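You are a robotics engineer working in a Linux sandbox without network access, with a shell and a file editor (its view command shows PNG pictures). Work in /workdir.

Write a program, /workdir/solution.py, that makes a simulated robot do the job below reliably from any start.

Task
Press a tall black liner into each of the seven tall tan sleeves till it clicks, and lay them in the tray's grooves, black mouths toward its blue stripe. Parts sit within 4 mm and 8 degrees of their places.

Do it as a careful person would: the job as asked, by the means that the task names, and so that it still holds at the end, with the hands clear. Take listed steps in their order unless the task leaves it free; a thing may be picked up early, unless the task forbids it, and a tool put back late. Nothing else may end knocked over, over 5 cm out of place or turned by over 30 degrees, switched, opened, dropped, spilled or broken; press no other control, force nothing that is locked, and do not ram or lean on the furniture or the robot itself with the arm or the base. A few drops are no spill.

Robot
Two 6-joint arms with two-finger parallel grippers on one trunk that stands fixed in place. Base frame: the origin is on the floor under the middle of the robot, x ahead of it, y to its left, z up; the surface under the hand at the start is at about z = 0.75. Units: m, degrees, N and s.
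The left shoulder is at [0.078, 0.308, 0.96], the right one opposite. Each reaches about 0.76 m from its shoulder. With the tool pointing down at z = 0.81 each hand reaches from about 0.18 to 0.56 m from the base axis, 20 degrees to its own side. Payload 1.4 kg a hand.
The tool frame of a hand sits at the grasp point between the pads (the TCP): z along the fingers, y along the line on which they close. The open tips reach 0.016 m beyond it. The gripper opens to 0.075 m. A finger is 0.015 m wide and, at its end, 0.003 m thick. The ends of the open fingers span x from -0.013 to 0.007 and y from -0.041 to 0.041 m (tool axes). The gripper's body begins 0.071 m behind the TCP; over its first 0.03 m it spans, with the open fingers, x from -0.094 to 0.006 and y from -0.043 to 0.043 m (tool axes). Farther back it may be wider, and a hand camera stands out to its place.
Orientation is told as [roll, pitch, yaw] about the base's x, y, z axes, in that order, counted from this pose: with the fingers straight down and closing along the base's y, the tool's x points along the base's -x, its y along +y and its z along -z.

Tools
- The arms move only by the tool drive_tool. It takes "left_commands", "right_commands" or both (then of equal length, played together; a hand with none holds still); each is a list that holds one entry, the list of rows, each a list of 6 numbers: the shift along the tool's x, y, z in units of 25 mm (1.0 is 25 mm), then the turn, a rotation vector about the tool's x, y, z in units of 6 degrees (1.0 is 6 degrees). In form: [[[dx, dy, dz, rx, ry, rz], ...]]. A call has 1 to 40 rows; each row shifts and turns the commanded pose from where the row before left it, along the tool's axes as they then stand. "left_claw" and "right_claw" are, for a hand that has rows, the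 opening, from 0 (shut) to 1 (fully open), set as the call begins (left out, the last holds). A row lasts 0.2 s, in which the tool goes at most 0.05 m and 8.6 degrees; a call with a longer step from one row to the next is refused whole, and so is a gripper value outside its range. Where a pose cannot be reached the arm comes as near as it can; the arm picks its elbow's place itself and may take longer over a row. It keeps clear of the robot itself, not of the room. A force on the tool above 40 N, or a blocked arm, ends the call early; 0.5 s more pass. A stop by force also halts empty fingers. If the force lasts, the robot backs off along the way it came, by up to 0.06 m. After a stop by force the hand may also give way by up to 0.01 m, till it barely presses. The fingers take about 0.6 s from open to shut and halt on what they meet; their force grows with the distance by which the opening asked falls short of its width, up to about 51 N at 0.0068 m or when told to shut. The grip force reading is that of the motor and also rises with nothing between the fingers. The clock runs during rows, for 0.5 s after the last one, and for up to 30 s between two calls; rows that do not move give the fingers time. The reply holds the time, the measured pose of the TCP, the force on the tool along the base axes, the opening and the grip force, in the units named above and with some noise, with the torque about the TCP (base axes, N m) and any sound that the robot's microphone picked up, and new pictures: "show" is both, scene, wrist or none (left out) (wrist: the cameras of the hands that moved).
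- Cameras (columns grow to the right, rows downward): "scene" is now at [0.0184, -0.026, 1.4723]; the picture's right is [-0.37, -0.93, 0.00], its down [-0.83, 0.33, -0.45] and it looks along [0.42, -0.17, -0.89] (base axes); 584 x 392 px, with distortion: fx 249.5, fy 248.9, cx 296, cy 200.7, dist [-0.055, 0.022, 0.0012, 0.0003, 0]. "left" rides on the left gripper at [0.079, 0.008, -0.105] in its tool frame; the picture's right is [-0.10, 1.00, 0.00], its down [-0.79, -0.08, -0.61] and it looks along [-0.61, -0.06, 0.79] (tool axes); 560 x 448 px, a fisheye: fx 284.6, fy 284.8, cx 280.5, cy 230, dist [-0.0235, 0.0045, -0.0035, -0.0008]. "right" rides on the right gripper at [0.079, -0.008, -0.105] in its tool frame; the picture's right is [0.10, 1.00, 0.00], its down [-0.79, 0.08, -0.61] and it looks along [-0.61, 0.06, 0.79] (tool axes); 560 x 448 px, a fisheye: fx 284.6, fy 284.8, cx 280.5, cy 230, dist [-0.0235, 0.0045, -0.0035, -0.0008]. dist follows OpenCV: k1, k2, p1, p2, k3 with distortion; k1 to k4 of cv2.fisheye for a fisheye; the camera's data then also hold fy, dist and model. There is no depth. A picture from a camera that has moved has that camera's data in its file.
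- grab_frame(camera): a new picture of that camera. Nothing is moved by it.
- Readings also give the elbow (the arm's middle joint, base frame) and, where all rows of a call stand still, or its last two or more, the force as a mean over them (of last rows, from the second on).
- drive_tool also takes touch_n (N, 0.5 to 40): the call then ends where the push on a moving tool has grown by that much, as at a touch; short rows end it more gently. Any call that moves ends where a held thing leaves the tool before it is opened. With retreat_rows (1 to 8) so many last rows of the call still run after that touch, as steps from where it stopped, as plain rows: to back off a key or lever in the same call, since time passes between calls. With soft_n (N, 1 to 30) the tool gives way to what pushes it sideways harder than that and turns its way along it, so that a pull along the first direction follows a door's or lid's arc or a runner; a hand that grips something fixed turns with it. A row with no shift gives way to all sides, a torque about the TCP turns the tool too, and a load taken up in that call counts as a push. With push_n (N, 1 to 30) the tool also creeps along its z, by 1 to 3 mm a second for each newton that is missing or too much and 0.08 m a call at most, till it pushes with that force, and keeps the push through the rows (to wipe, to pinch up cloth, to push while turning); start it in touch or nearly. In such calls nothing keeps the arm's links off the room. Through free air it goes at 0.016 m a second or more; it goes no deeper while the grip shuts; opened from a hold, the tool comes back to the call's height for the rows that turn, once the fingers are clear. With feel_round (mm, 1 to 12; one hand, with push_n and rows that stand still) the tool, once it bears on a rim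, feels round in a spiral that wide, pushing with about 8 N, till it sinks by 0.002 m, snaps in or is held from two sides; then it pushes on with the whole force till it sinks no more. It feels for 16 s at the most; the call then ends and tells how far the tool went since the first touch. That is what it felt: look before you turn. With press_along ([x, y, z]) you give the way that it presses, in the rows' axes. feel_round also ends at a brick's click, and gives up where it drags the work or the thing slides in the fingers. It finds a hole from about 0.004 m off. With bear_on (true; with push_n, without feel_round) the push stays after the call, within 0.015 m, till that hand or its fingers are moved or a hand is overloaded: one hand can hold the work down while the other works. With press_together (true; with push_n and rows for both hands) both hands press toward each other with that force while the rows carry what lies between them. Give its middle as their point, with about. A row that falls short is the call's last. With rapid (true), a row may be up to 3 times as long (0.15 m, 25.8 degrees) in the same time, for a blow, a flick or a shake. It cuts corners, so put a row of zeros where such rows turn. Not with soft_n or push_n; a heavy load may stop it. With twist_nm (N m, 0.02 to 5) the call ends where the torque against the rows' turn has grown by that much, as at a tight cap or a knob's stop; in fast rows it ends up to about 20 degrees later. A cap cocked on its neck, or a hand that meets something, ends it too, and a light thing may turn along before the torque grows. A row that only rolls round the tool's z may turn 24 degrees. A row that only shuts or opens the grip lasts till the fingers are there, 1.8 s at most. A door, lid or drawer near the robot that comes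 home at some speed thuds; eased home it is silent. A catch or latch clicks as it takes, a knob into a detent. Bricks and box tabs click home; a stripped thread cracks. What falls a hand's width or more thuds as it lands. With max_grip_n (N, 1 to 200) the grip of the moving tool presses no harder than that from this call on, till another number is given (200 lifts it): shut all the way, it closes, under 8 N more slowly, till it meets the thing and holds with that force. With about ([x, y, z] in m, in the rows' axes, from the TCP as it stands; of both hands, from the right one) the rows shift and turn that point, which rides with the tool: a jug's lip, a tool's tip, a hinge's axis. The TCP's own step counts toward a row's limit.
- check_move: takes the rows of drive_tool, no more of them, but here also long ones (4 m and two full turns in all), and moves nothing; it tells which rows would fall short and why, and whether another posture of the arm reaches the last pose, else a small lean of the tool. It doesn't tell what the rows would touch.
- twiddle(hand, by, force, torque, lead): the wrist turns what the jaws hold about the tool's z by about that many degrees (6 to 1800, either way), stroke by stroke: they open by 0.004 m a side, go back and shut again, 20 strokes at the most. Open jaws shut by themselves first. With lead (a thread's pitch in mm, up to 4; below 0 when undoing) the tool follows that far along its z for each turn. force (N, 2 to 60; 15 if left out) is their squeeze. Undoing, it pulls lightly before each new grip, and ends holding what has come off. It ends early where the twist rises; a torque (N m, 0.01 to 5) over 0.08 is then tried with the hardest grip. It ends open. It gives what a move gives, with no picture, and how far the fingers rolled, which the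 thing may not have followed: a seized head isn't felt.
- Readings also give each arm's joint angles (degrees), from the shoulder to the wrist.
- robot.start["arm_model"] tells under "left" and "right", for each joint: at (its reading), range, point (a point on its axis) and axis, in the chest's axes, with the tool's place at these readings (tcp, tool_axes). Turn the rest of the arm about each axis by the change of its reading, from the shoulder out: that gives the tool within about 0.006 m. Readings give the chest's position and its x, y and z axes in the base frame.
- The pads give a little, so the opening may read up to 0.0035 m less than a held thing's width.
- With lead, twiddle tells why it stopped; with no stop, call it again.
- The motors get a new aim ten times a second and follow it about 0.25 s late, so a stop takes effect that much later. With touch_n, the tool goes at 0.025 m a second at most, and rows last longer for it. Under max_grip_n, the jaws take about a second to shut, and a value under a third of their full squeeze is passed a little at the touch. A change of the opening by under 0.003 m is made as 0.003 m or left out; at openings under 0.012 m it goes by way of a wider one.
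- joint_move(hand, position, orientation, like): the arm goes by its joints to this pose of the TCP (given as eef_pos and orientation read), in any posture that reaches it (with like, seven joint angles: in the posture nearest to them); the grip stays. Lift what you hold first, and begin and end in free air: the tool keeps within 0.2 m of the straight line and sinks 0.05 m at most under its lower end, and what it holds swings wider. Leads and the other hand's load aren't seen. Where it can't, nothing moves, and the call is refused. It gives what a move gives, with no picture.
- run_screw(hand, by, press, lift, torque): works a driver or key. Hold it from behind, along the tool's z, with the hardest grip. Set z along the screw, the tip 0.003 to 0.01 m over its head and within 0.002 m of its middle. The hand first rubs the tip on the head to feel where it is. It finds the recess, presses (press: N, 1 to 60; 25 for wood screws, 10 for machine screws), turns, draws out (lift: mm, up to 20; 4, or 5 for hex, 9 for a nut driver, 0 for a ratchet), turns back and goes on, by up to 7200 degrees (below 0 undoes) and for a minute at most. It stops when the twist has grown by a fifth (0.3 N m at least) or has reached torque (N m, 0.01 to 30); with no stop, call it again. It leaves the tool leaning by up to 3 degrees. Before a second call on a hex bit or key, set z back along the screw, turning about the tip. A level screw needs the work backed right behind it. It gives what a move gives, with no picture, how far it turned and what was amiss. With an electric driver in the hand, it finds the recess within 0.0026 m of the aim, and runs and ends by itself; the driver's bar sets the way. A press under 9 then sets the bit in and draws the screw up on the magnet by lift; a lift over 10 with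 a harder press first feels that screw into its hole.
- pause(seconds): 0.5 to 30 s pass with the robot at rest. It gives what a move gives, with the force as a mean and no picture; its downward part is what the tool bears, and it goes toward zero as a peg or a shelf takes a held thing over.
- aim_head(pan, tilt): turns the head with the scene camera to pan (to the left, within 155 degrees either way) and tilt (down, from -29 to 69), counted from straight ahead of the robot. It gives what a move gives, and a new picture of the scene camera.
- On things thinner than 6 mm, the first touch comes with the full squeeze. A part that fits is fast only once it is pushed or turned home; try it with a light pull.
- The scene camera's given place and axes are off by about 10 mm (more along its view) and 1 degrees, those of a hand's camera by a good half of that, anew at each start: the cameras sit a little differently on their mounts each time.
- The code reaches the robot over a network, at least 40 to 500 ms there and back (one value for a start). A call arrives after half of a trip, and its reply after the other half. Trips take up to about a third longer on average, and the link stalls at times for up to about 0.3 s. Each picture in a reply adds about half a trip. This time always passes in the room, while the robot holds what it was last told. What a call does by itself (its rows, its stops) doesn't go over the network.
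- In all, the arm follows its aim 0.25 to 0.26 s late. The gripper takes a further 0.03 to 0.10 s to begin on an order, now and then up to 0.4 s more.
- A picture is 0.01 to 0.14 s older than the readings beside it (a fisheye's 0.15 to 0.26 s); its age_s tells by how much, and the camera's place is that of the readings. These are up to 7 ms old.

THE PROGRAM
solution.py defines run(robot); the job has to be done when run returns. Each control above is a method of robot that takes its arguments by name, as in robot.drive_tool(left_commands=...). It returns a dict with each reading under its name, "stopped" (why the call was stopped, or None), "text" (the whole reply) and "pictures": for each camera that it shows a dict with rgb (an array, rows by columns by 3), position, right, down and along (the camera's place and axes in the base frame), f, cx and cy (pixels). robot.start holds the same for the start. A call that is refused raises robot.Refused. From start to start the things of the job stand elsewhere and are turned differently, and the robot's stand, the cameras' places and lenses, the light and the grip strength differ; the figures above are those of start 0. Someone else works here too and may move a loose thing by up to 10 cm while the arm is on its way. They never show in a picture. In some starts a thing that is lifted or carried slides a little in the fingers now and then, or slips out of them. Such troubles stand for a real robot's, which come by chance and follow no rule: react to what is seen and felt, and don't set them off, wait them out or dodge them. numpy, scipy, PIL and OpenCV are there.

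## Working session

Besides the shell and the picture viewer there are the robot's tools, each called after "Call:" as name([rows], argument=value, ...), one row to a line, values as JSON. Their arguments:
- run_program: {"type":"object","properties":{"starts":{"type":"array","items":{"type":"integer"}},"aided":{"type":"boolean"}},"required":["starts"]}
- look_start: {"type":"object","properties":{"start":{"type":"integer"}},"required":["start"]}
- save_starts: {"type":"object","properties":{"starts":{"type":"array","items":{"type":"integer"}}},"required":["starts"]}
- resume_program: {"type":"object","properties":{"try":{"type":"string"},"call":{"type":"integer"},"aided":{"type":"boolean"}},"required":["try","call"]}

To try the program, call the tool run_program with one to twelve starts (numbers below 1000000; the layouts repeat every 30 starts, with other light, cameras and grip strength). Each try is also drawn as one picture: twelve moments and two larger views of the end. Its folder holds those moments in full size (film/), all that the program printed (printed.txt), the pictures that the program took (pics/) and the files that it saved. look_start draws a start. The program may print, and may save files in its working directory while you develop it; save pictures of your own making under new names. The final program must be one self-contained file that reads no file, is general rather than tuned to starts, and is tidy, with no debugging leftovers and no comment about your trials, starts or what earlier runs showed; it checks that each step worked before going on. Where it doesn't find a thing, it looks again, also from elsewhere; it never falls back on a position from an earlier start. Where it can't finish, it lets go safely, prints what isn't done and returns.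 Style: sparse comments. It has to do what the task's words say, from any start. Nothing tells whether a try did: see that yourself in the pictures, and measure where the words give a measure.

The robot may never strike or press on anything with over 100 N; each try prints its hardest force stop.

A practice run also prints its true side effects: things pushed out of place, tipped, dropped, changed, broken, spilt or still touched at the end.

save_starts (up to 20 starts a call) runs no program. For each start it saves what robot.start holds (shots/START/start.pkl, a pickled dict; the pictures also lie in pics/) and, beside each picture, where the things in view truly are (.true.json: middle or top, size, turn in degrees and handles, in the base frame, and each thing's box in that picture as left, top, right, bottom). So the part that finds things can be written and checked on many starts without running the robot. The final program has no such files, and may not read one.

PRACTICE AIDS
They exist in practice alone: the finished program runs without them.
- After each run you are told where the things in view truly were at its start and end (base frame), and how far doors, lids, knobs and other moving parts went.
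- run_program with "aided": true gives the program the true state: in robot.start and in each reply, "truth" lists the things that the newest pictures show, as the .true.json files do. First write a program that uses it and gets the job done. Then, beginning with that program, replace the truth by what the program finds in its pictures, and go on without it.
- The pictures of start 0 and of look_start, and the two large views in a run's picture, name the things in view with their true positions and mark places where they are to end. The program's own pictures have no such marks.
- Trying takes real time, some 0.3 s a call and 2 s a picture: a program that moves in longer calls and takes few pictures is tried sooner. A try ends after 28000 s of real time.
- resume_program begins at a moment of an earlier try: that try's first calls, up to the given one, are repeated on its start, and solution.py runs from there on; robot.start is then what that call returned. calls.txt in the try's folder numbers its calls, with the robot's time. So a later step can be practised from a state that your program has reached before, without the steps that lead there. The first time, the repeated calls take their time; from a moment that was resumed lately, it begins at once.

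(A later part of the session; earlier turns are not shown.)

```bash
cd /workdir/dev; cat > sumup.sh <<'EOF'
#!/bin/sh
for d in /workdir/runs/$1*; do echo "== $(basename $d): picks $(grep -c '] closed' $d/out.txt) snaps $(grep -c "pressed.*snap" $d/out.txt) surveys $(grep -c ^surveyed $d/out.txt) $(grep ^finished $d/out.txt | cut -c1-36)"
awk '/^\[[0-9]+\]/{n=$1} /^[A-Za-z]/ && !/^surveyed|^finished|^All/{print n " " $0} /\] INJECT/{print $0}' $d/out.txt | uniq -f1 | sed 's/; looking again//;s/the //g;s/INJECT/*/;s/ in fingers//;s/something on table has been moved/MOVED/;s/did not get where it was sent/SHORT/;s/is not where it was/ABSENT/;s/ at \[.*//;s/\[ */[/g;s/\.[0-9]* */ /g' | cut -c1-60 | tr '\n' ';'; echo; done
EOF
sh sumup.sh 031
```

```text
== 031_start2001: picks 39 snaps 7 surveys 10 finished 7 calls 997 clock 2842.5 cp
[28] * slide sleeve -7 0;[29] sleeve slid;[29] * slide sleeve 3 8;[30] sleeve slid;[179] * shift tray [-7 90 4 ];[181] MOVED;[212] * drop sleeve;[212] sleeve slipped out of left hand;[429] * slide sleeve -3 0;[470] * drop liner;[470] liner slipped out of left hand;[505] left hand SHORT;[560] sleeve does not sit in nest as it should;[710] * move liner [-13 45 0 ];[711] liner ABSENT;[839] sleeve does not sit in nest as it should;[856] * slide sleeve -7 11;[857] sleeve slid;[904] * shift dish [20 5 -2 ];[923] case slid;
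== 031_start2005: picks 47 snaps 6 surveys 19 finished 6 calls 1400 clock 3952.6 c
[93] * slide case 3 13;[94] case slid;[129] * slide liner 9 1;[139] liner did not stay where it was put;[187] * slide case -8 0;[189] case slid;[217] * shift tray [2 82 -4 ];[227] MOVED;[328] * slide case 4 -4;[329] case slid;[346] * slide sleeve -9 0;[418] * slide case -7 0;[419] case slid;[419] * slide case -4 -9;[420] case slid;[535] * move sleeve [-10 38 -0 ];[537] sleeve ABSENT;[546] * shift tray [10 18 0 ];[547] MOVED;[565] * drop case;[565] case slipped out of left hand;[638] * slide liner 8 -12;[639] liner slid;[656] * slide liner 4 -8;[676] liner slid;[684] * drop liner;[684] liner slipped out of left hand;[721] left hand SHORT;[740] * slide sleeve -8 0;[742] left hand SHORT;[791] * drop sleeve;[791] sleeve slipped out of left hand;[833] * drop sleeve;[934] * slide sleeve 6 0;[965] * move sleeve [-15 -35 0 ];[966] sleeve ABSENT;[1035] sleeve is held other way round;[1035] * slide sleeve -8 2;[1056] sleeve is held other way round;[1083] * move sleeve [-90 8 0 ];[1085] sleeve ABSENT;[1120] sleeve is held other way round;[1148] sleeve did not stay where it was put;[1183] sleeve is held other way round;[1204] * slide sleeve 8 -14;[1241] sleeve is held other way round;[1252] sleeve did not stay where it was put;[1399] Not done: only 6 of 7 sleeves have a liner and lie in;
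== 031_start2008: picks 29 snaps 7 surveys 9 finished 7 calls 760 clock 1819.7 cp
[27] * shift rack [11 3 1 ];[40] MOVED;[97] * shift rack [1 -25 0 ];[122] MOVED;[140] * move liner [20 -11 0 ];[141] liner ABSENT;[180] * shift tray [-2 27 -1 ];[182] MOVED;[213] * slide sleeve 9 -5;[240] sleeve did not go in;[259] * move sleeve [24 -21 -0 ];[260] sleeve ABSENT;[359] * move sleeve [7 -7 0 ];[378] * move liner [-9 8 0 ];[431] * slide case -4 0;[433] case slid;[467] * slide liner -9 0;[486] * slide liner 7 0;[529] * move sleeve [-53 -11 0 ];[530] sleeve ABSENT;[576] * shift rack [-30 11 2 ];[577] * drop liner;[577] liner slipped out of right hand;
== 031_start2013: picks 33 snaps 7 surveys 7 finished 7 calls 791 clock 1832.9 cp
[46] * slide liner -6 -9;[72] * drop liner;[72] liner slipped out of right hand;[161] * slide sleeve -6 0;[229] * slide case -9 -4;[230] case slid;[230] * shift tray [-7 -60 -2 ];[231] MOVED;[265] * move liner [-26 -36 -0 ];[266] liner ABSENT;[419] * slide case 3 0;[517] * slide case 6 0;[518] case slid;[545] liner ABSENT;[570] * move liner [-14 -1 -0 ];[631] * move sleeve [-15 9 0 ];[640] * slide sleeve 8 0;[641] sleeve slid;[653] liner ABSENT;[707] * shift rack [28 49 -6 ];[750] * slide case 4 0;[758] MOVED;
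== 031_start2016: picks 26 snaps 7 surveys 3 finished 7 calls 624 clock 1528.9 cp
[330] * move liner [-77 48 0 ];[332] liner ABSENT;[340] * move liner [18 -2 -0 ];[342] liner ABSENT;[407] * slide case -9 -1;[509] * slide case 5 0;[557] liner slid;[585] * shift dish [-65 -21 1 ];
== 031_start2019: picks 37 snaps 7 surveys 9 finished 7 calls 838 clock 2106.5 cp
[28] * slide sleeve 4 0;[78] * slide case -8 0;[80] case slid;[99] * slide case 6 -11;[100] case slid;[200] * drop sleeve;[200] sleeve slipped out of right hand;[219] sleeve slid;[229] * shift tray [-15 55 5 ];[238] MOVED;[310] * slide sleeve -9 0;[311] * drop sleeve;[311] sleeve slipped out of right hand;[398] case slid;[398] * slide case 3 0;[463] * slide liner -8 0;[464] liner slid;[523] * shift rack [-27 -8 -3 ];[524] MOVED;[652] * move sleeve [-95 -12 3 ];[653] sleeve ABSENT;[682] liner ABSENT;[717] * drop liner;[717] liner slipped out of right hand;[744] * move liner [-15 -1 0 ];[746] liner ABSENT;
== 031_start2022: picks 42 snaps 5 surveys 19 finished 5 calls 1288 clock 4072.0 c
[102] MOVED;[174] * move sleeve [39 49 0 ];[175] sleeve ABSENT;[219] * drop liner;[219] liner slipped out of right hand;[268] sleeve does not sit in nest as it should;[370] * shift tray [21 -20 -7 ];[388] MOVED;[425] * slide sleeve -8 0;[439] sleeve does not sit in nest as it should;[475] * drop sleeve;[475] sleeve slipped out of right hand;[539] sleeve slid;[540] * drop sleeve;[540] sleeve slipped out of right hand;[566] * shift tray [-58 -24 -4 ];[576] MOVED;[596] * slide sleeve 9 0;[598] sleeve slid;[625] * shift tray [15 -16 6 ];[626] MOVED;[762] * drop liner;[762] liner slipped out of right hand;[814] right hand SHORT;[836] MOVED;[878] * shift dish [1 -14 -1 ];[943] sleeve ABSENT;[979] * drop sleeve;[979] sleeve slipped out of left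 hand;[1042] sleeve does not sit in nest as it should;[1110] * slide sleeve 3 5;[1124] * drop sleeve;[1140] * drop liner;[1140] liner slipped out of right hand;[1190] right hand SHORT;[1223] sleeve does not sit in nest as it should;[1286] Not done: only 5 of 7 sleeves have a liner and lie in;
== 031_start2026: picks 32 snaps 7 surveys 6 finished 7 calls 776 clock 1971.2 cp
[45] * slide liner 4 8;[119] * slide liner -5 0;[190] * slide liner 4 -9;[192] liner slid;[215] liner did not go in;[227] liner slid;[242] * shift tray [-2 -48 -6 ];[244] MOVED;[392] * shift rack [25 82 -3 ];[394] MOVED;[410] * slide case -6 -2;[411] case slid;[464] * slide liner -7 0;[465] liner slid;[523] * move sleeve [-3 69 0 ];[524] sleeve ABSENT;[610] * slide case -4 13;[611] case slid;[620] * move case [-28 -38 0 ];[621] case ABSENT;[653] * slide sleeve 3 0;[722] * slide case -7 7;[723] case slid;
== 031_start2029: picks 29 snaps 7 surveys 3 finished 7 calls 678 clock 1809.7 cp
[107] * drop sleeve;[107] sleeve slipped out of left hand;[280] * slide case -9 7;[281] case slid;[333] * slide liner -4 4;[401] * slide liner 5 -10;[403] liner slid;[470] * slide sleeve -3 14;[472] sleeve slid;[503] * move liner [-24 70 -0 ];[505] liner ABSENT;[521] * slide liner 4 0;[523] liner slid;[597] * drop sleeve;
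== 031_start2033: picks 42 snaps 7 surveys 20 finished 6 calls 1325 clock 4260.3 c
[19] * move sleeve [26 8 0 ];[21] sleeve ABSENT;[98] * move case [66 -51 0 ];[100] case ABSENT;[108] * move case [64 -47 0 ];[110] case ABSENT;[134] * move sleeve [-13 1 -0 ];[399] * slide case -6 -6;[401] case slid;[401] * slide case -6 7;[402] case slid;[518] * slide case 3 3;[574] MOVED;[627] * shift rack [12 60 3 ];[647] MOVED;[760] liner did not stay where it was put;[792] * slide liner -3 -7;[794] liner slid;[892] * slide sleeve 9 0;[894] sleeve slid;[921] sleeve does not sit in nest as it should;[997] sleeve is held other way round;[1006] sleeve did not stay where it was put;[1324] Not done: only 6 of 7 sleeves have a liner and lie in;
```

```bash
cd /workdir; ls; wc -l src/*.py dev/harness.py dev/common.py dev/x1[02].py; cat mk.sh; cat src/m7_job.py
```

```text
__pycache__
dev
lay.py
mk.sh
pics
runs
shots
solution.py
src
src_v1
start0
view
   153 src/m0_geom.py
   450 src/m1_view.py
   207 src/m2_parts.py
   240 src/m3_room.py
   200 src/m4_arm.py
   131 src/m5_look.py
   168 src/m6_hand.py
   361 src/m7_job.py
    65 dev/harness.py
    59 dev/common.py
    42 dev/x10.py
   104 dev/x12.py
  2180 total
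#!/bin/sh
cd /workdir; cat src/m*.py dev/harness.py dev/common.py dev/$1.py > solution.py
echo "RESUME, UNSURE = ('$2', ${3:-0}, ${4:-0}), ${5:-0}" >> solution.py
python -m py_compile solution.py


# ---------------------------------------------------------------- handling the parts

SQUEEZE = 25
GRIPPED = np.array([0.0015, 0.0003, 0.001, 0.015, 0.015, 0.015])
SLIDING = np.array([0.006, 0.0003, 0.003, 0.015, 0.15, 0.015])
NESTED = np.array([0.0004, 0.0004, 0.001, 0.01, 0.01, 0.5])
SLIDES = grid([0, -0.007, 0.007, -0.014, 0.014], [0], [0], [0], [0, -0.2, 0.2, -0.4, 0.4], [0])[1:]
ROLLED = grid([-0.008, 0, 0.008], [-0.008, 0, 0.008], [0], [0], [0], [0])
ENTRY = [(-0.004, 0.005, 1), (-0.004, -0.004, 1), (0.005, -0.007, 1), (0.002, -0.011, 0)]
PUSHES = [4, 8, 12, 16, 20, 22, 24, 25, 26, 27, 28, 30, 32, 34, 36]
STIFFNESS = np.array([80, 80, 80, 40, 10, 10])


class Hands(Planner):
    def glance(self, arm, just_taken=False):
        """A look that objects if something in view isn't where it was."""
        view = self.look(arm)
        if view.changed:
            raise Trouble('something on the table has been moved')
        if arm.held:
            self.watch(arm, view, just_taken)
        return view

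    def watch(self, arm, view, just_taken):
        """Checks the held part's seat in the fingers. One camera tells little of its distance."""
        part, hidden = arm.held.moved(view.tool), self.room.hider()
        sight = unit(part.centre - view.T[:3, 3])
        across = unit(np.cross(view.tool[:3, 1], sight))
        axes = np.stack([across, np.cross(sight, across), sight], 1)
        if just_taken:
            part.refit(view, hidden, GRIPPED, axes=axes)
        before, share = part.at(ENDS), part.agreement([view], hidden)[1]
        if share < 0.7:
            part.refit(view, hidden, SLIDING, SLIDES, axes, max(0.8, share + 0.3))
        flipped = part.shape is SLEEVE and part.orient([view], hidden)
        arm.held.take_pose(part.moved(inverse(view.tool)))
        arm.held.sureness = part.sureness
        note('held', share, part.agreement([view], hidden), arm.held.centre * 1e3, arm.held.axis, float(part.sureness))
        if flipped:
            raise Slid('the sleeve is held the other way round')
        if norm(part.at(ENDS) - before).max() > 0.004:
            raise Slid(f'the {part.shape.name} slid in the fingers')

    def confirm(self, part, view):
        """Measures a part that rests where it is taken to be, and weighs anew which end is its mouth."""
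        hidden = self.room.hider(part)
        before = part.centre
        if self.room.in_nest(part):
            covered, size = part.coverage(view)
            found = part.refit(view, hidden, NESTED, least=0.45) or covered > 0.6 * size
        else:
            found = part.refit(view, hidden, RESTING, ROLLED)
        if not found:
            note('not confirmed', part.agreement([view], hidden), part.coverage(view))
            return False
        old = part.sureness
        flipped = part.orient([view], hidden)
        note('confirmed', part.shape.name, part.agreement([view], hidden), (part.centre - before) * 1e3, float(old), float(part.sureness), 'FLIPPED' * int(flipped))
        return True

    def check_others(self, view, skip=None):
        for part in self.room.parts:
            ray = view.T[:3, 3] - part.centre
            if part is not skip and norm(ray) < min(0.3, ray[2] / 0.45) and part.coverage(view)[0] < 0:
                if part.agreement([view], self.room.hider(part))[0] > 0.75:
                    note('missing', part.shape.name, part.centre * 1e3)
                    raise Trouble(f'a {part.shape.name} has been moved')

    def hover(self, arm, T, claw=None, part=None):
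        self.travel(arm, arm.joints_for(T)[0], claw=claw, pace=0.7 if arm.held else 1, look=True)
        view = self.glance(arm)
        self.check_others(view, part)
        return view

    def descend(self, arm, T, below):
        for height in (0.012, 0.004):
            arm.line(shifted(T, height * UP), 0.3)
        for _ in range(2):
            if norm(arm.off(T)[:2]) > 0.0012:
                arm.line(shifted(T, 0.003 * UP), 0.3)
        arm.line(shifted(T, -below * UP), 0.2)
        note('down', arm.off(T) * 1e3)
        arm.expect(T, 0.011)

    def pick(self, arm, part, grip, T, width, spread):
        def gap(T, spread):
            return arm.gaps(arm.joints_for(T)[0], min(width + spread, JAW), (part,), other=False).min()

        def widest(T):
            return width + next((s for s in (0.028, 0.02) if gap(T, s) > 0.006), spread)

        above, axis = shifted(T, HOVER * UP), part.axis
        part.failures += 1
        if not self.confirm(part, self.hover(arm, above, min(widest(above), JAW), part)) and part.failures < 3:
            raise Trouble(f'the {part.shape.name} is not where it was')
        T = nearest_stance(part, grip, T)
        if self.room.seated(part) or part.axis @ axis < 0 or gap(T, spread) < -0.002:
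            return
        arm.line(shifted(T, 0.03 * UP), claw=widest(shifted(T, 0.004 * UP)))
        self.descend(arm, T, 0.0035 * (spread < SPREADS[0]))
        arm.call(rest_rows(2), claw=0, max_grip_n=SQUEEZE)
        note('closed', arm.opening())
        if not -0.004 < arm.opening() - width < 0.005:
            arm.call(rest_rows(2), claw=min(arm.opening() + 0.012, JAW))
            raise Trouble(f'the {part.shape.name} was missed')
        held = part.moved(inverse(arm.tool()))
        level = np.array([1, 0, 1] if width < 0.04 else [0, 1, 0])
        arm.held = Part(part.shape, held.centre * [1, 0, 1], held.axis * level, True, part.sureness)
        arm.width = arm.opening()
        self.room.parts.remove(part)
        arm.line(shifted(T, HOVER * UP), rest=2, show='wrist')
        self.glance(arm, just_taken=True)

    def release(self, arm, part):
        """Lets go, draws back upward and gives the picture from there."""
        arm.held = None
        arm.call(rest_rows(2), claw=arm.width + 0.011)
        self.room.parts.append(part)
        T = arm.tool()
        arm.line(shifted(T, 0.025 * UP), 0.35)
        arm.line(shifted(T, HOVER * UP), claw=arm.width + 0.025, rest=2, show='wrist')
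        return self.glance(arm)

    def lay(self, arm, place, T):
        def stance():
            return nearest_stance(place.part(), grip_of(arm.held), T)

        self.hover(arm, shifted(T, 0.035 * UP))
        arm.line(shifted(stance(), 0.014 * UP), 0.4, rest=2, show='wrist')
        self.glance(arm)
        self.descend(arm, stance(), 0.002)
        goal = place.part()
        part = goal.shape.resting(goal.centre, goal.axis, self.room.floor(goal.centre))
        part.sureness = arm.held.sureness
        if not self.confirm(part, self.release(arm, part)):
            raise Trouble(f'the {part.shape.name} did not stay where it was put')

    def put_down(self, arm):
        """Lowers the held part onto free mat in whatever pose it has, with the fingers downward, and lets go."""
        spots = np.array([part.centre for parts, _ in self.layovers(arm.held.shape, []) for part in parts[::9]]).reshape(-1, 3)
        hand = about(UP, TURNS) @ DOWNWARD
        height = max(0.018, arm.held.hull()[:, 2].max() + 0.001)
        T = pose(hand, spots[:, None] * [1, 1, 0] + (TABLE + height) * UP).reshape(-1, 4, 4)
        cost = arm.appraise(T, arm.width + 0.011)
        if np.isfinite(cost).any():
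            self.travel(arm, arm.joints_for(shifted(T[cost.argmin()], HOVER * UP))[0], pace=0.7)
            self.descend(arm, T[cost.argmin()], 0)
        arm.held = None
        arm.call(rest_rows(2), claw=arm.width + 0.011)

    def enter(self, arm, place, T):
        """Brings the held part's end into a hole: tilted, against the far wall, and then upright."""
        shape = arm.held.shape
        sign = (-1, 1)[np.argmin(self.entries(arm, T[None], place.part(), place.depth, arm.width + 0.009))]
        lean = unit(np.cross(sign * T[:3, 1], UP))

        def stance(ahead, height, tilted):
            axis = np.cos(TILT * tilted) * UP + np.sin(TILT * tilted) * lean
            tip = place.part().at(place.depth - shape.half) + ahead * lean + height * UP
            return nearest_stance(Part(shape, tip + shape.half * axis, axis), grip_of(arm.held), T)

        def tip():
            return arm.held.moved(arm.tool()).at(-shape.half) - place.part().at(place.depth - shape.half)

        self.hover(arm, stance(-0.004, 0.028, 1))
        for _ in range(3):
            arm.line(stance(-0.004, 0.011, 1), 0.3, rest=2, show='wrist')
            self.glance(arm)
            poses = [stance(*step) for step in ENTRY] + [stance(0, -place.depth - 0.002, 0)]
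            for _ in range(3):
                arm.line(poses[0], 0.3)
                if norm(arm.off(poses[0])) < 0.0012:
                    break
            trace = [tip()]
            for A, B in zip(poses, poses[1:]):
                arm.line(arm.tool() @ inverse(A) @ B, 0.15)
                trace.append(tip())
            note('entry', *[np.array([lean, np.cross(UP, lean), UP]) @ t * 1e3 for t in trace])
            if tip()[2] < 0.0045 - place.depth:
                return True
            arm.line(shifted(arm.tool(), (0.014 - tip()[2]) * UP), 0.3)
        return False

    def bear_down(self, arm, point):
        """Winds the soft joints up so that this point of the tool pushes straight down, ever harder till the click."""
        q, force, felt = arm.joints(), 0, 0
        tips = carried(forward(q + 1e-6 * np.vstack([np.zeros(6), np.eye(6)])), point[None])[:, 0]
        give = -(tips[1:] - tips[0])[:, 2] / 1e-6 / STIFFNESS
        for harder in PUSHES:
            arm.run(forward(q + np.outer(np.linspace(force, harder, 4), give)))
            force, before, felt = harder, felt, arm.reply[arm.side + '_ft_force'][2]
            if felt < before - 14:
                raise Stopped(f'the {arm.side} arm gave up its push')
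            if 'snap' in self.sounds:
                break
        note('pressed', force, arm.reply[arm.side + '_ft_force'], self.sounds)
        arm.run(forward(q + np.outer(np.linspace(force, 0, 4 + force // 4), give)))

    def press(self, case):
        """Presses the liner home with both fingertips on its collar."""
        leans = np.array([0, -10, 10, -20, 20]) * DEG
        touch = np.array([[0.0015 + 0.0055 * np.sign(a), 0, 0.016] for a in leans])
        hands = inverse(pose(about(EY, leans), touch))
        options = pose(p=case.at(CASE.half + 0.001)) @ pose(about(UP, TURNS) @ DOWNWARD)[:, None] @ hands
        costs = np.array([arm.appraise(options, 0.014, (case,)) + np.abs(leans) for arm in self.arms])
        costs += case.failures * self.rng.uniform(0, 1, costs.shape)
        case.failures += 1
        if np.isinf(costs.min()):
            raise Trouble('the nest cannot be reached from above')
        a, turn, k = np.unravel_index(np.argmin(costs), costs.shape)
        arm, T, before = self.arms[a], options[turn, k], case.centre
        if not self.confirm(case, self.hover(arm, shifted(T, 0.02 * UP), 0.034, case)) and case.failures < 3:
            raise Trouble('the case is not in the nest')
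        arm.call(rest_rows(2), claw=0.014)
        self.descend(arm, shifted(T, (case.centre - before) * [1, 1, 0]), 0.002)
        try:
            self.bear_down(arm, touch[k])
        except Stopped as stop:
            print(stop)
        arm.line(shifted(arm.tool(), 0.025 * UP), 0.4)
        if 'snap' not in self.sounds:
            self.room.parts.remove(case)
            raise Trouble('the liner did not click')


# ---------------------------------------------------------------- the job

class Job(Hands):
    def holder(self):
        return next((arm for arm in self.arms if arm.held), None)

    def nested(self):
        return next(filter(self.room.in_nest, self.room.parts), None)

    def places(self, shape):
        room, nested = self.room, self.nested()
        if shape is CASE:
            height = GROOVE_FLOOR + CASE.bed + 0.004 - room.tray.top
            places = [Place(Part(CASE, [x, GROOVE_MIDDLE, height], -EY), room.tray) for x in GROOVES]
            return [p for p in places if all(part.distance(p.part().at(np.linspace(-0.02, 0.02, 5))).min() > 0.013
                                             for part in room.parts if part.shape is not CASE or room.seated(part))]
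        if shape is SLEEVE and not nested:
            return [Place(Part(SLEEVE, (NEST_FLOOR + SLEEVE.half - room.nest.top) * UP, UP), room.nest, 0.01)]
        if shape is LINER and nested and nested.shape is SLEEVE and nested.axis[2] > 0:
            x, y, _ = np.clip(carried(inverse(room.nest.frame()), nested.centre[None])[0] / 2, -0.0008, 0.0008)
            height = NEST_FLOOR + 2 * SLEEVE.half - 0.016 + LINER.half - room.nest.top
            return [Place(Part(LINER, [x, y, height], UP), room.nest, 0.016)]
        return []

    def survey(self):
        """Looks the whole bench over with both hands, and again from elsewhere while parts are missing."""
        room, seen, holder = self.room, np.zeros(len(BENCH)), self.holder()
        arms, views = [arm for arm in self.arms if arm is not holder], []
        for _ in range(3):
            for arm in arms:
                for _ in range(6 // len(arms)):
                    q = self.vantage(arm, BENCH, 0.35 ** seen + 0.01)
                    self.travel(arm, q, claw=JAW, look=True)
                    views.append(self.look(arm))
                    seen += self.in_sight(arm, q, BENCH)
            if room.take_stock(views, holder and holder.held.shape):
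                break

    def deliver(self, arm):
        shape = arm.held.shape
        places, grips = self.places(shape), Grips([grip_of(arm.held)], [0], arm.width)
        cost, place, T = self.ways(arm, grips, places * (arm.held.failures == 0), self.detours(shape, places))[0]
        if np.isinf(cost):
            cost, place, T = self.ways(arm, grips, [], self.layovers(shape, [UP, -UP]))[0]
        note('deliver', cost, place.part().centre * 1e3, place.part().axis, arm.joints_for(T)[0] / DEG)
        if np.isinf(cost):
            self.put_down(arm)
            raise Trouble(f'the {shape.name} could not be set down flat')
        if not place.depth:
            return self.lay(arm, place, T)
        if not self.enter(arm, place, T):
            arm.held.failures = 1
            raise Trouble(f'the {shape.name} did not go in')
        if shape is LINER:
            self.room.parts.remove(self.nested())
            self.sounds.clear()
            self.room.cases += 1
        part = (CASE if shape is LINER else SLEEVE).resting(self.room.nest.where, UP, NEST_FLOOR)
        part.sureness = 0.3
        if not self.confirm(part, self.release(arm, part)) or part.axis[2] < 0:
            self.room.parts.remove(part)
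            raise Trouble(f'the {shape.name} does not sit in the nest as it should')

    def step(self):
        """Does what is due next; gives False when nothing is left to do."""
        room, nested = self.room, self.nested()
        if self.holder():
            self.deliver(self.holder())
            return True
        if nested and nested.shape is CASE and 'snap' not in self.sounds:
            self.press(nested)
            return True
        parts = [p for p in room.parts if p.shape is CASE and not room.seated(p)]
        if not parts and nested:
            parts = [p for p in room.parts if p.shape is LINER] if self.places(LINER) else [nested]
        elif not parts:
            parts = [p for p in room.parts if p.shape is SLEEVE]
        if not parts:
            return False
        cost, plan = self.choose(parts, self.places(parts[0].shape))
        note('fetch', cost, plan[0].side, plan[1].shape.name, plan[1].centre * 1e3, plan[1].axis, 'grip', plan[2][:3, 2], plan[2][:3, 3] * 1e3, plan[4], plan[0].joints_for(plan[3])[0] / DEG)
        self.pick(*plan)
        return True

    def finished(self):
        return sum(map(self.room.seated, self.room.parts))

    def back_off(self):
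        for arm in self.arms:
            if arm.tool()[2, 3] < TABLE + 0.11:
                arm.line(shifted(arm.tool(), 0.04 * UP), 0.4)

    def work(self, unsure=True):
        troubles = 0
        for _ in range(300):
            try:
                if not self.calibration.ready:
                    self.back_off()
                    unsure = not self.room.take_stock(self.calibrate(), None)
                if unsure:
                    self.back_off()
                    self.survey()
                    if self.finished() == WANTED:
                        return
                unsure = not self.step()
                troubles += unsure
            except Slid as slid:
                print(slid)
                unsure = False
            except (Trouble, self.refused) as trouble:
                print(f'{trouble}; looking again')
                troubles, unsure = troubles + (1 if self.calibration.ready else 8), True
            if troubles > 20:
                return

    def wind_up(self):
        for arm in self.arms:
            try:
                if arm.held:
                    self.put_down(arm)
                self.back_off()
                self.park(arm)
            except (Trouble, self.refused) as trouble:
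                print(trouble)
        if self.finished() == WANTED:
            print(f'All {WANTED} cases lie in their grooves.')
        else:
            print(f'Not done: only {self.finished()} of {WANTED} sleeves have a liner and lie in a groove.')


def run(robot):
    job = Job(robot)
    job.work()
    job.wind_up()
```

```bash
cd /workdir; cat src/m3_room.py
```

```text
# ---------------------------------------------------------------- the room

CELL, CORNER = 0.003, np.array([0.12, -0.75])
CELLS = CORNER + CELL * np.moveaxis(np.mgrid[:240, :460], 0, -1)
STAND_FRONT, STAND_BOTTOM, STAND_TOP = 0.166, 0.83, 0.86
DISH_FLOOR, GROOVE_FLOOR, NEST_FLOOR = TABLE + 0.004, TABLE + 0.004, TABLE + 0.008
GROOVES, GROOVE_MIDDLE = 0.044 * np.arange(-3, 4), -0.0007


def level(z):
    return np.dstack([CELLS, np.broadcast_to(z, CELLS.shape[:2])])


def on_map(image, points):
    uv = (points[..., :2] - CORNER)[..., ::-1] / CELL
    return sample(image, np.clip(uv, 0, np.array(image.shape[::-1]) - 1))


def distances(mask):
    """Signed distance from the edge of a region of the map."""
    inner, outer = (cv2.distanceTransform(m.astype(np.uint8), cv2.DIST_L2, 5) for m in (mask, ~mask))
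    return np.minimum(outer - inner, 1000) * CELL


def opened(mask, size):
    return cv2.morphologyEx(mask.astype(np.uint8), cv2.MORPH_OPEN, np.ones((size, size), np.uint8)) > 0


def oblong(half_x, half_y, yaw, rim):
    """A template that is positive within a rectangle and negative on a rim around it."""
    size = int((np.hypot(half_x, half_y) + 1.5 * rim) / CELL)
    xy = CELL * np.moveaxis(np.mgrid[-size:size + 1, -size:size + 1], 0, -1) @ about(UP, yaw)[:2, :2]
    gap = np.max(np.abs(xy) - [half_x, half_y], -1)
    inner, outer = (gap < 0) & (gap > -2 * rim), (gap > CELL / 2) & (gap < rim)
    return (inner / inner.sum() - outer / outer.sum()).astype(np.float32)


def matches(image, half_x, half_y, yaws, rim):
    scores = np.array([cv2.filter2D(image.astype(np.float32), -1, oblong(half_x, half_y, yaw, rim)) for yaw in yaws])
    return scores.max(0), yaws[scores.argmax(0)]


def peaks(score, least):
    found = np.argwhere((score > least) & (score >= cv2.dilate(score, np.ones((7, 7), np.uint8))))
    return sorted(map(tuple, found), key=lambda cell: -score[cell])[:25]


class Room:
    """What stands on the table. dish is the grey tray that the sleeves come on."""

    def __init__(self):
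        self.tray, self.rack, self.nest = self.fixtures = fixtures()
        self.dish = Fixture((0.12, 0.085), 0.016, [])
        self.parts, self.cases = [], 0
        self.mat = np.zeros(CELLS.shape[:2], np.float32)
        self.clutter = [(distances(CELLS[..., 0] > 0.58), 0.28)]

    def boxes(self, skip=()):
        for fixture in self.fixtures:
            if fixture.where is not None and fixture not in skip:
                yield fixture.frame(), np.r_[fixture.half, 0]
        if self.dish.where is not None:
            for k, side in ((0, -1), (0, 1), (1, -1), (1, 1)):
                half = np.r_[self.dish.half, 0]
                middle, half[k] = side * (half[k] - 0.003) * np.eye(3)[k], 0.004
                yield self.dish.frame() @ pose(p=middle), half
            yield shifted(self.dish.frame(), (DISH_FLOOR - self.dish.top) * UP), np.r_[self.dish.half, 0]

    def distance(self, points, skip=(), clutter=True):
        """From the nearest thing, the robot's stand and the table included."""
        flat = points.reshape(-1, 3)
        plate = np.maximum(flat[:, 2] - STAND_TOP, STAND_BOTTOM - flat[:, 2])
        d = np.minimum(flat[:, 2] - TABLE, outside(flat[:, 0] - STAND_FRONT - 0.002, plate))
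        for image, height in self.clutter if clutter else ():
            d = np.minimum(d, outside(on_map(image, flat), flat[:, 2] - TABLE - height))
        low = flat[:, 2] < TABLE + 0.17
        near, least = flat[low], d[low]
        if len(near):
            lo, hi = near.min(0), near.max(0)
            for T, half in self.boxes(skip):
                x, y, z = carried(inverse(T), near).T
                least = np.minimum(least, outside(np.abs(x) - half[0], np.abs(y) - half[1], z))
            for part in self.parts:
                if part not in skip and np.all((part.centre > lo - 0.08) & (part.centre < hi + 0.08)):
                    least = np.minimum(least, part.distance(near))
        d[low] = least
        return d.reshape(points.shape[:-1])

    def hider(self, *skip):
        """A test for the points that things other than these hide from a view."""
        def hidden(view, points):
            steps = np.r_[0.004:0.03:0.005, 0.03:0.125:0.01][:, None, None]
            return self.distance(points + steps * unit(view.T[:3, 3] - points), skip, False).min(0) < 0.0005
        return hidden

    def within(self, fixture, points, margin=0):
        if fixture.where is None:
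            return np.zeros(points.shape[:-1], bool)
        local = turned(inverse(fixture.frame()), points - fixture.frame()[:3, 3])
        return np.all(np.abs(local[..., :2]) < fixture.half + margin, -1)

    def in_nest(self, part):
        return part.stands() and norm(part.centre[:2] - self.nest.where[:2]) < 0.006

    def seated(self, part):
        local = part.moved(inverse(self.tray.frame()))
        return (part.shape is CASE and np.abs(local.centre[0] - GROOVES).min() < 0.003
                and abs(local.centre[1] - GROOVE_MIDDLE) < 0.004 and -local.axis[1] > np.cos(4.5 * DEG))

    def floor(self, points):
        z = np.where(self.within(self.dish, points), DISH_FLOOR, TABLE)
        z = np.where(self.within(self.rack, points), self.rack.top, z)
        z = np.where(self.within(self.nest, points, -0.02), NEST_FLOOR, z)
        return np.where(self.within(self.tray, points), GROOVE_FLOOR, z)

    def space(self, points):
        """How far points lie within the free mat and away from the parts."""
        return np.min([on_map(self.mat, points)] + [part.distance(points) for part in self.parts], 0)

    def cover(self, view, things):
        """Which pixels show the table around these things."""
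        mask = view.free.copy()
        for thing in things:
            if isinstance(thing, Part):
                view.fill(mask, thing.hull(0.0025), 0)
            elif thing.where is not None:
                rim = thing.points[thing.outline] + 0.004 * thing.outward[thing.outline]
                view.fill(mask, carried(thing.frame(), np.vstack([rim, rim - (thing.top - TABLE) * UP])), 0)
        return mask

    def matted(self, views, z, things):
        """For each cell of the map, how many views show it and how many of them show the blue or green mat."""
        seen, mat = 0, 0
        for view in views:
            uv = view.pixels(level(z))
            rgb, clear = sample(view.rgb, uv), sample(self.cover(view, things), uv) > 0.99
            seen = seen + clear
            mat = mat + (clear & (rgb[..., 0] + 6 < 0.8 * np.max(rgb[..., 1:], -1)))
        return seen, mat

    def find_dish(self, views):
        seen, mat = self.matted(views, TABLE + 0.012, self.fixtures)
        solid = np.where(seen > 0, mat < 0.2 * seen, 0.3)
        score, yaw = matches(solid, *self.dish.half, np.arange(0, 180, 2) * DEG, 0.012)
        best = np.unravel_index(np.argmax(score), score.shape)
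        self.dish.where = np.r_[CELLS[best], yaw[best]] if score[best] > 0.55 else None

    def chart(self, views):
        """Maps the free mat and the clutter: what is broad is taken to be tall."""
        seen, mat = self.matted(views, TABLE, [*self.fixtures, self.dish, *self.parts])
        vacated = np.any([part.distance(level(part.centre[2])) < 0.012 for part in self.parts], 0)
        self.mat = distances(~opened((mat > 0) | vacated & (self.floor(level(TABLE)) == TABLE), 2))
        other = (seen >= 2) & (mat == 0) & (CELLS[..., 0] > 0.21)
        tall = opened(other, 13) | opened((mat == 0) & (CELLS[..., 0] > 0.56), 35)
        self.clutter = [(distances(tall), 0.28), (distances(opened(other, 3)), 0.014)]

    def fused(self, views, shape, z):
        total, seen = 0, 0
        for view in views:
            points = level(z)
            uv = view.pixels(points)
            weight = (sample(view.free, uv) > 0.99) * np.maximum(unit(view.T[:3, 3] - points)[..., 2] - 0.3, 0)
            total, seen = total + weight * sample(shape.likeness(view), uv), seen + weight
        return (total / np.maximum(seen, 0.1)) ** 2

    def guesses(self, views, shape):
        if shape is SLEEVE:
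            yield from (shape.resting(self.nest.where, axis, NEST_FLOOR) for axis in (UP, -UP))
        floor = self.floor(level(TABLE))
        lying = floor + shape.bed
        score, yaw = matches(self.fused(views, shape, lying), shape.half, shape.waist, np.arange(0, 180, 10) * DEG, 0.008)
        for cell in peaks(score, 0.3):
            yield Part(shape, np.r_[CELLS[cell], lying[cell]], heading(yaw[cell]))
        column = np.minimum(*(self.fused(views, shape, floor + shape.half + dz) for dz in (-0.018, 0.018)))
        for cell in peaks(matches(column, 0.009, 0.009, np.zeros(1), 0.008)[0], 0.35):
            yield Part(shape, np.r_[CELLS[cell], floor[cell] + shape.half], UP)

    def measure(self, part, views):
        """Fits a part freely, then as if it stood or lay flat if that does as well. Gives the share that fits."""
        hidden, reaches = self.hider(part), (0.003, 0.0015)
        in_view, share = part.fit(views, hidden, FREE if len(views) > 1 else RESTING, reaches=reaches)
        flat = part.shape.resting(part.centre, part.axis, self.floor(part.centre))
        flat_share = flat.fit(views, hidden, RESTING, reaches=reaches)[1]
        if flat_share > share - 0.07:
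            part.centre, part.axis, share = flat.centre, flat.axis, flat_share
        return share if in_view > 0.3 and part.hull()[:, 2].min() > TABLE - 0.004 else 0

    def seek(self, views, shape):
        """Parts of this shape that the views show and that aren't known yet, the best first."""
        fits = []
        for part in self.guesses(views, shape):
            chosen = best_views(views, part)
            if chosen and self.is_new(part):
                in_view, share = part.fit(chosen, self.hider(), FREE if len(chosen) > 2 else RESTING)
                if in_view > 0.5 and share > 0.5:
                    fits.append((share, part, chosen))
        for _, part, chosen in sorted(fits, key=lambda fit: -fit[0]):
            if self.is_new(part):
                yield part, chosen

    def take_stock(self, views, held):
        """Checks the known parts against the views and seeks the others. Tells whether all are accounted for."""
        def count(*shapes):
            return sum(part.shape in shapes for part in self.parts) + (held in shapes)

        self.find_dish(views)
        for part in list(self.parts):
            chosen = best_views(views, part)
            if chosen and part.agreement(chosen, self.hider(part))[0] > 0.5:
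                if self.measure(part, chosen) < 0.65 or part.orient(chosen, self.hider(part)):
                    self.parts.remove(part)
        for shape in (SLEEVE, LINER):
            for part, chosen in self.seek(views, shape):
                if count(shape, CASE) >= WANTED:
                    break
                if shape is SLEEVE and count(CASE) < self.cases:
                    part = self.as_case(part, chosen) or part
                part.orient(chosen, self.hider())
                if self.measure(part, chosen) > 0.7:
                    self.parts.append(part)
        self.chart(views)
        return count(SLEEVE, CASE) == count(LINER, CASE) == WANTED

    def as_case(self, sleeve, views):
        """The case that this tan thing is, if it has a black collar."""
        trials = [Part(CASE, sleeve.at(end * COLLAR / 2), end * sleeve.axis) for end in (-1, 1)]
        collars = [np.mean([vote for view in views for vote in case.end_votes(view, self.hider(), 1)] or [0])
                   for case in trials]
        return trials[np.argmax(collars)] if max(collars) > 0.2 else None

    def is_new(self, part):
        return all(other.distance(part.at(np.array([-0.015, 0, 0.015]))).min() > 0.002 for other in self.parts)


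def best_views(views, part, count=5):
    box = part.at(np.linspace(-0.03, 0.03, 5))
    showing = [v for v in views if v.sees(box).mean() > 0.5 and norm(v.T[:3, 3] - part.centre) < 0.6]
    return sorted(showing, key=lambda v: norm(v.T[:3, 3] - part.centre) / v.sees(box).mean())[:count]
```

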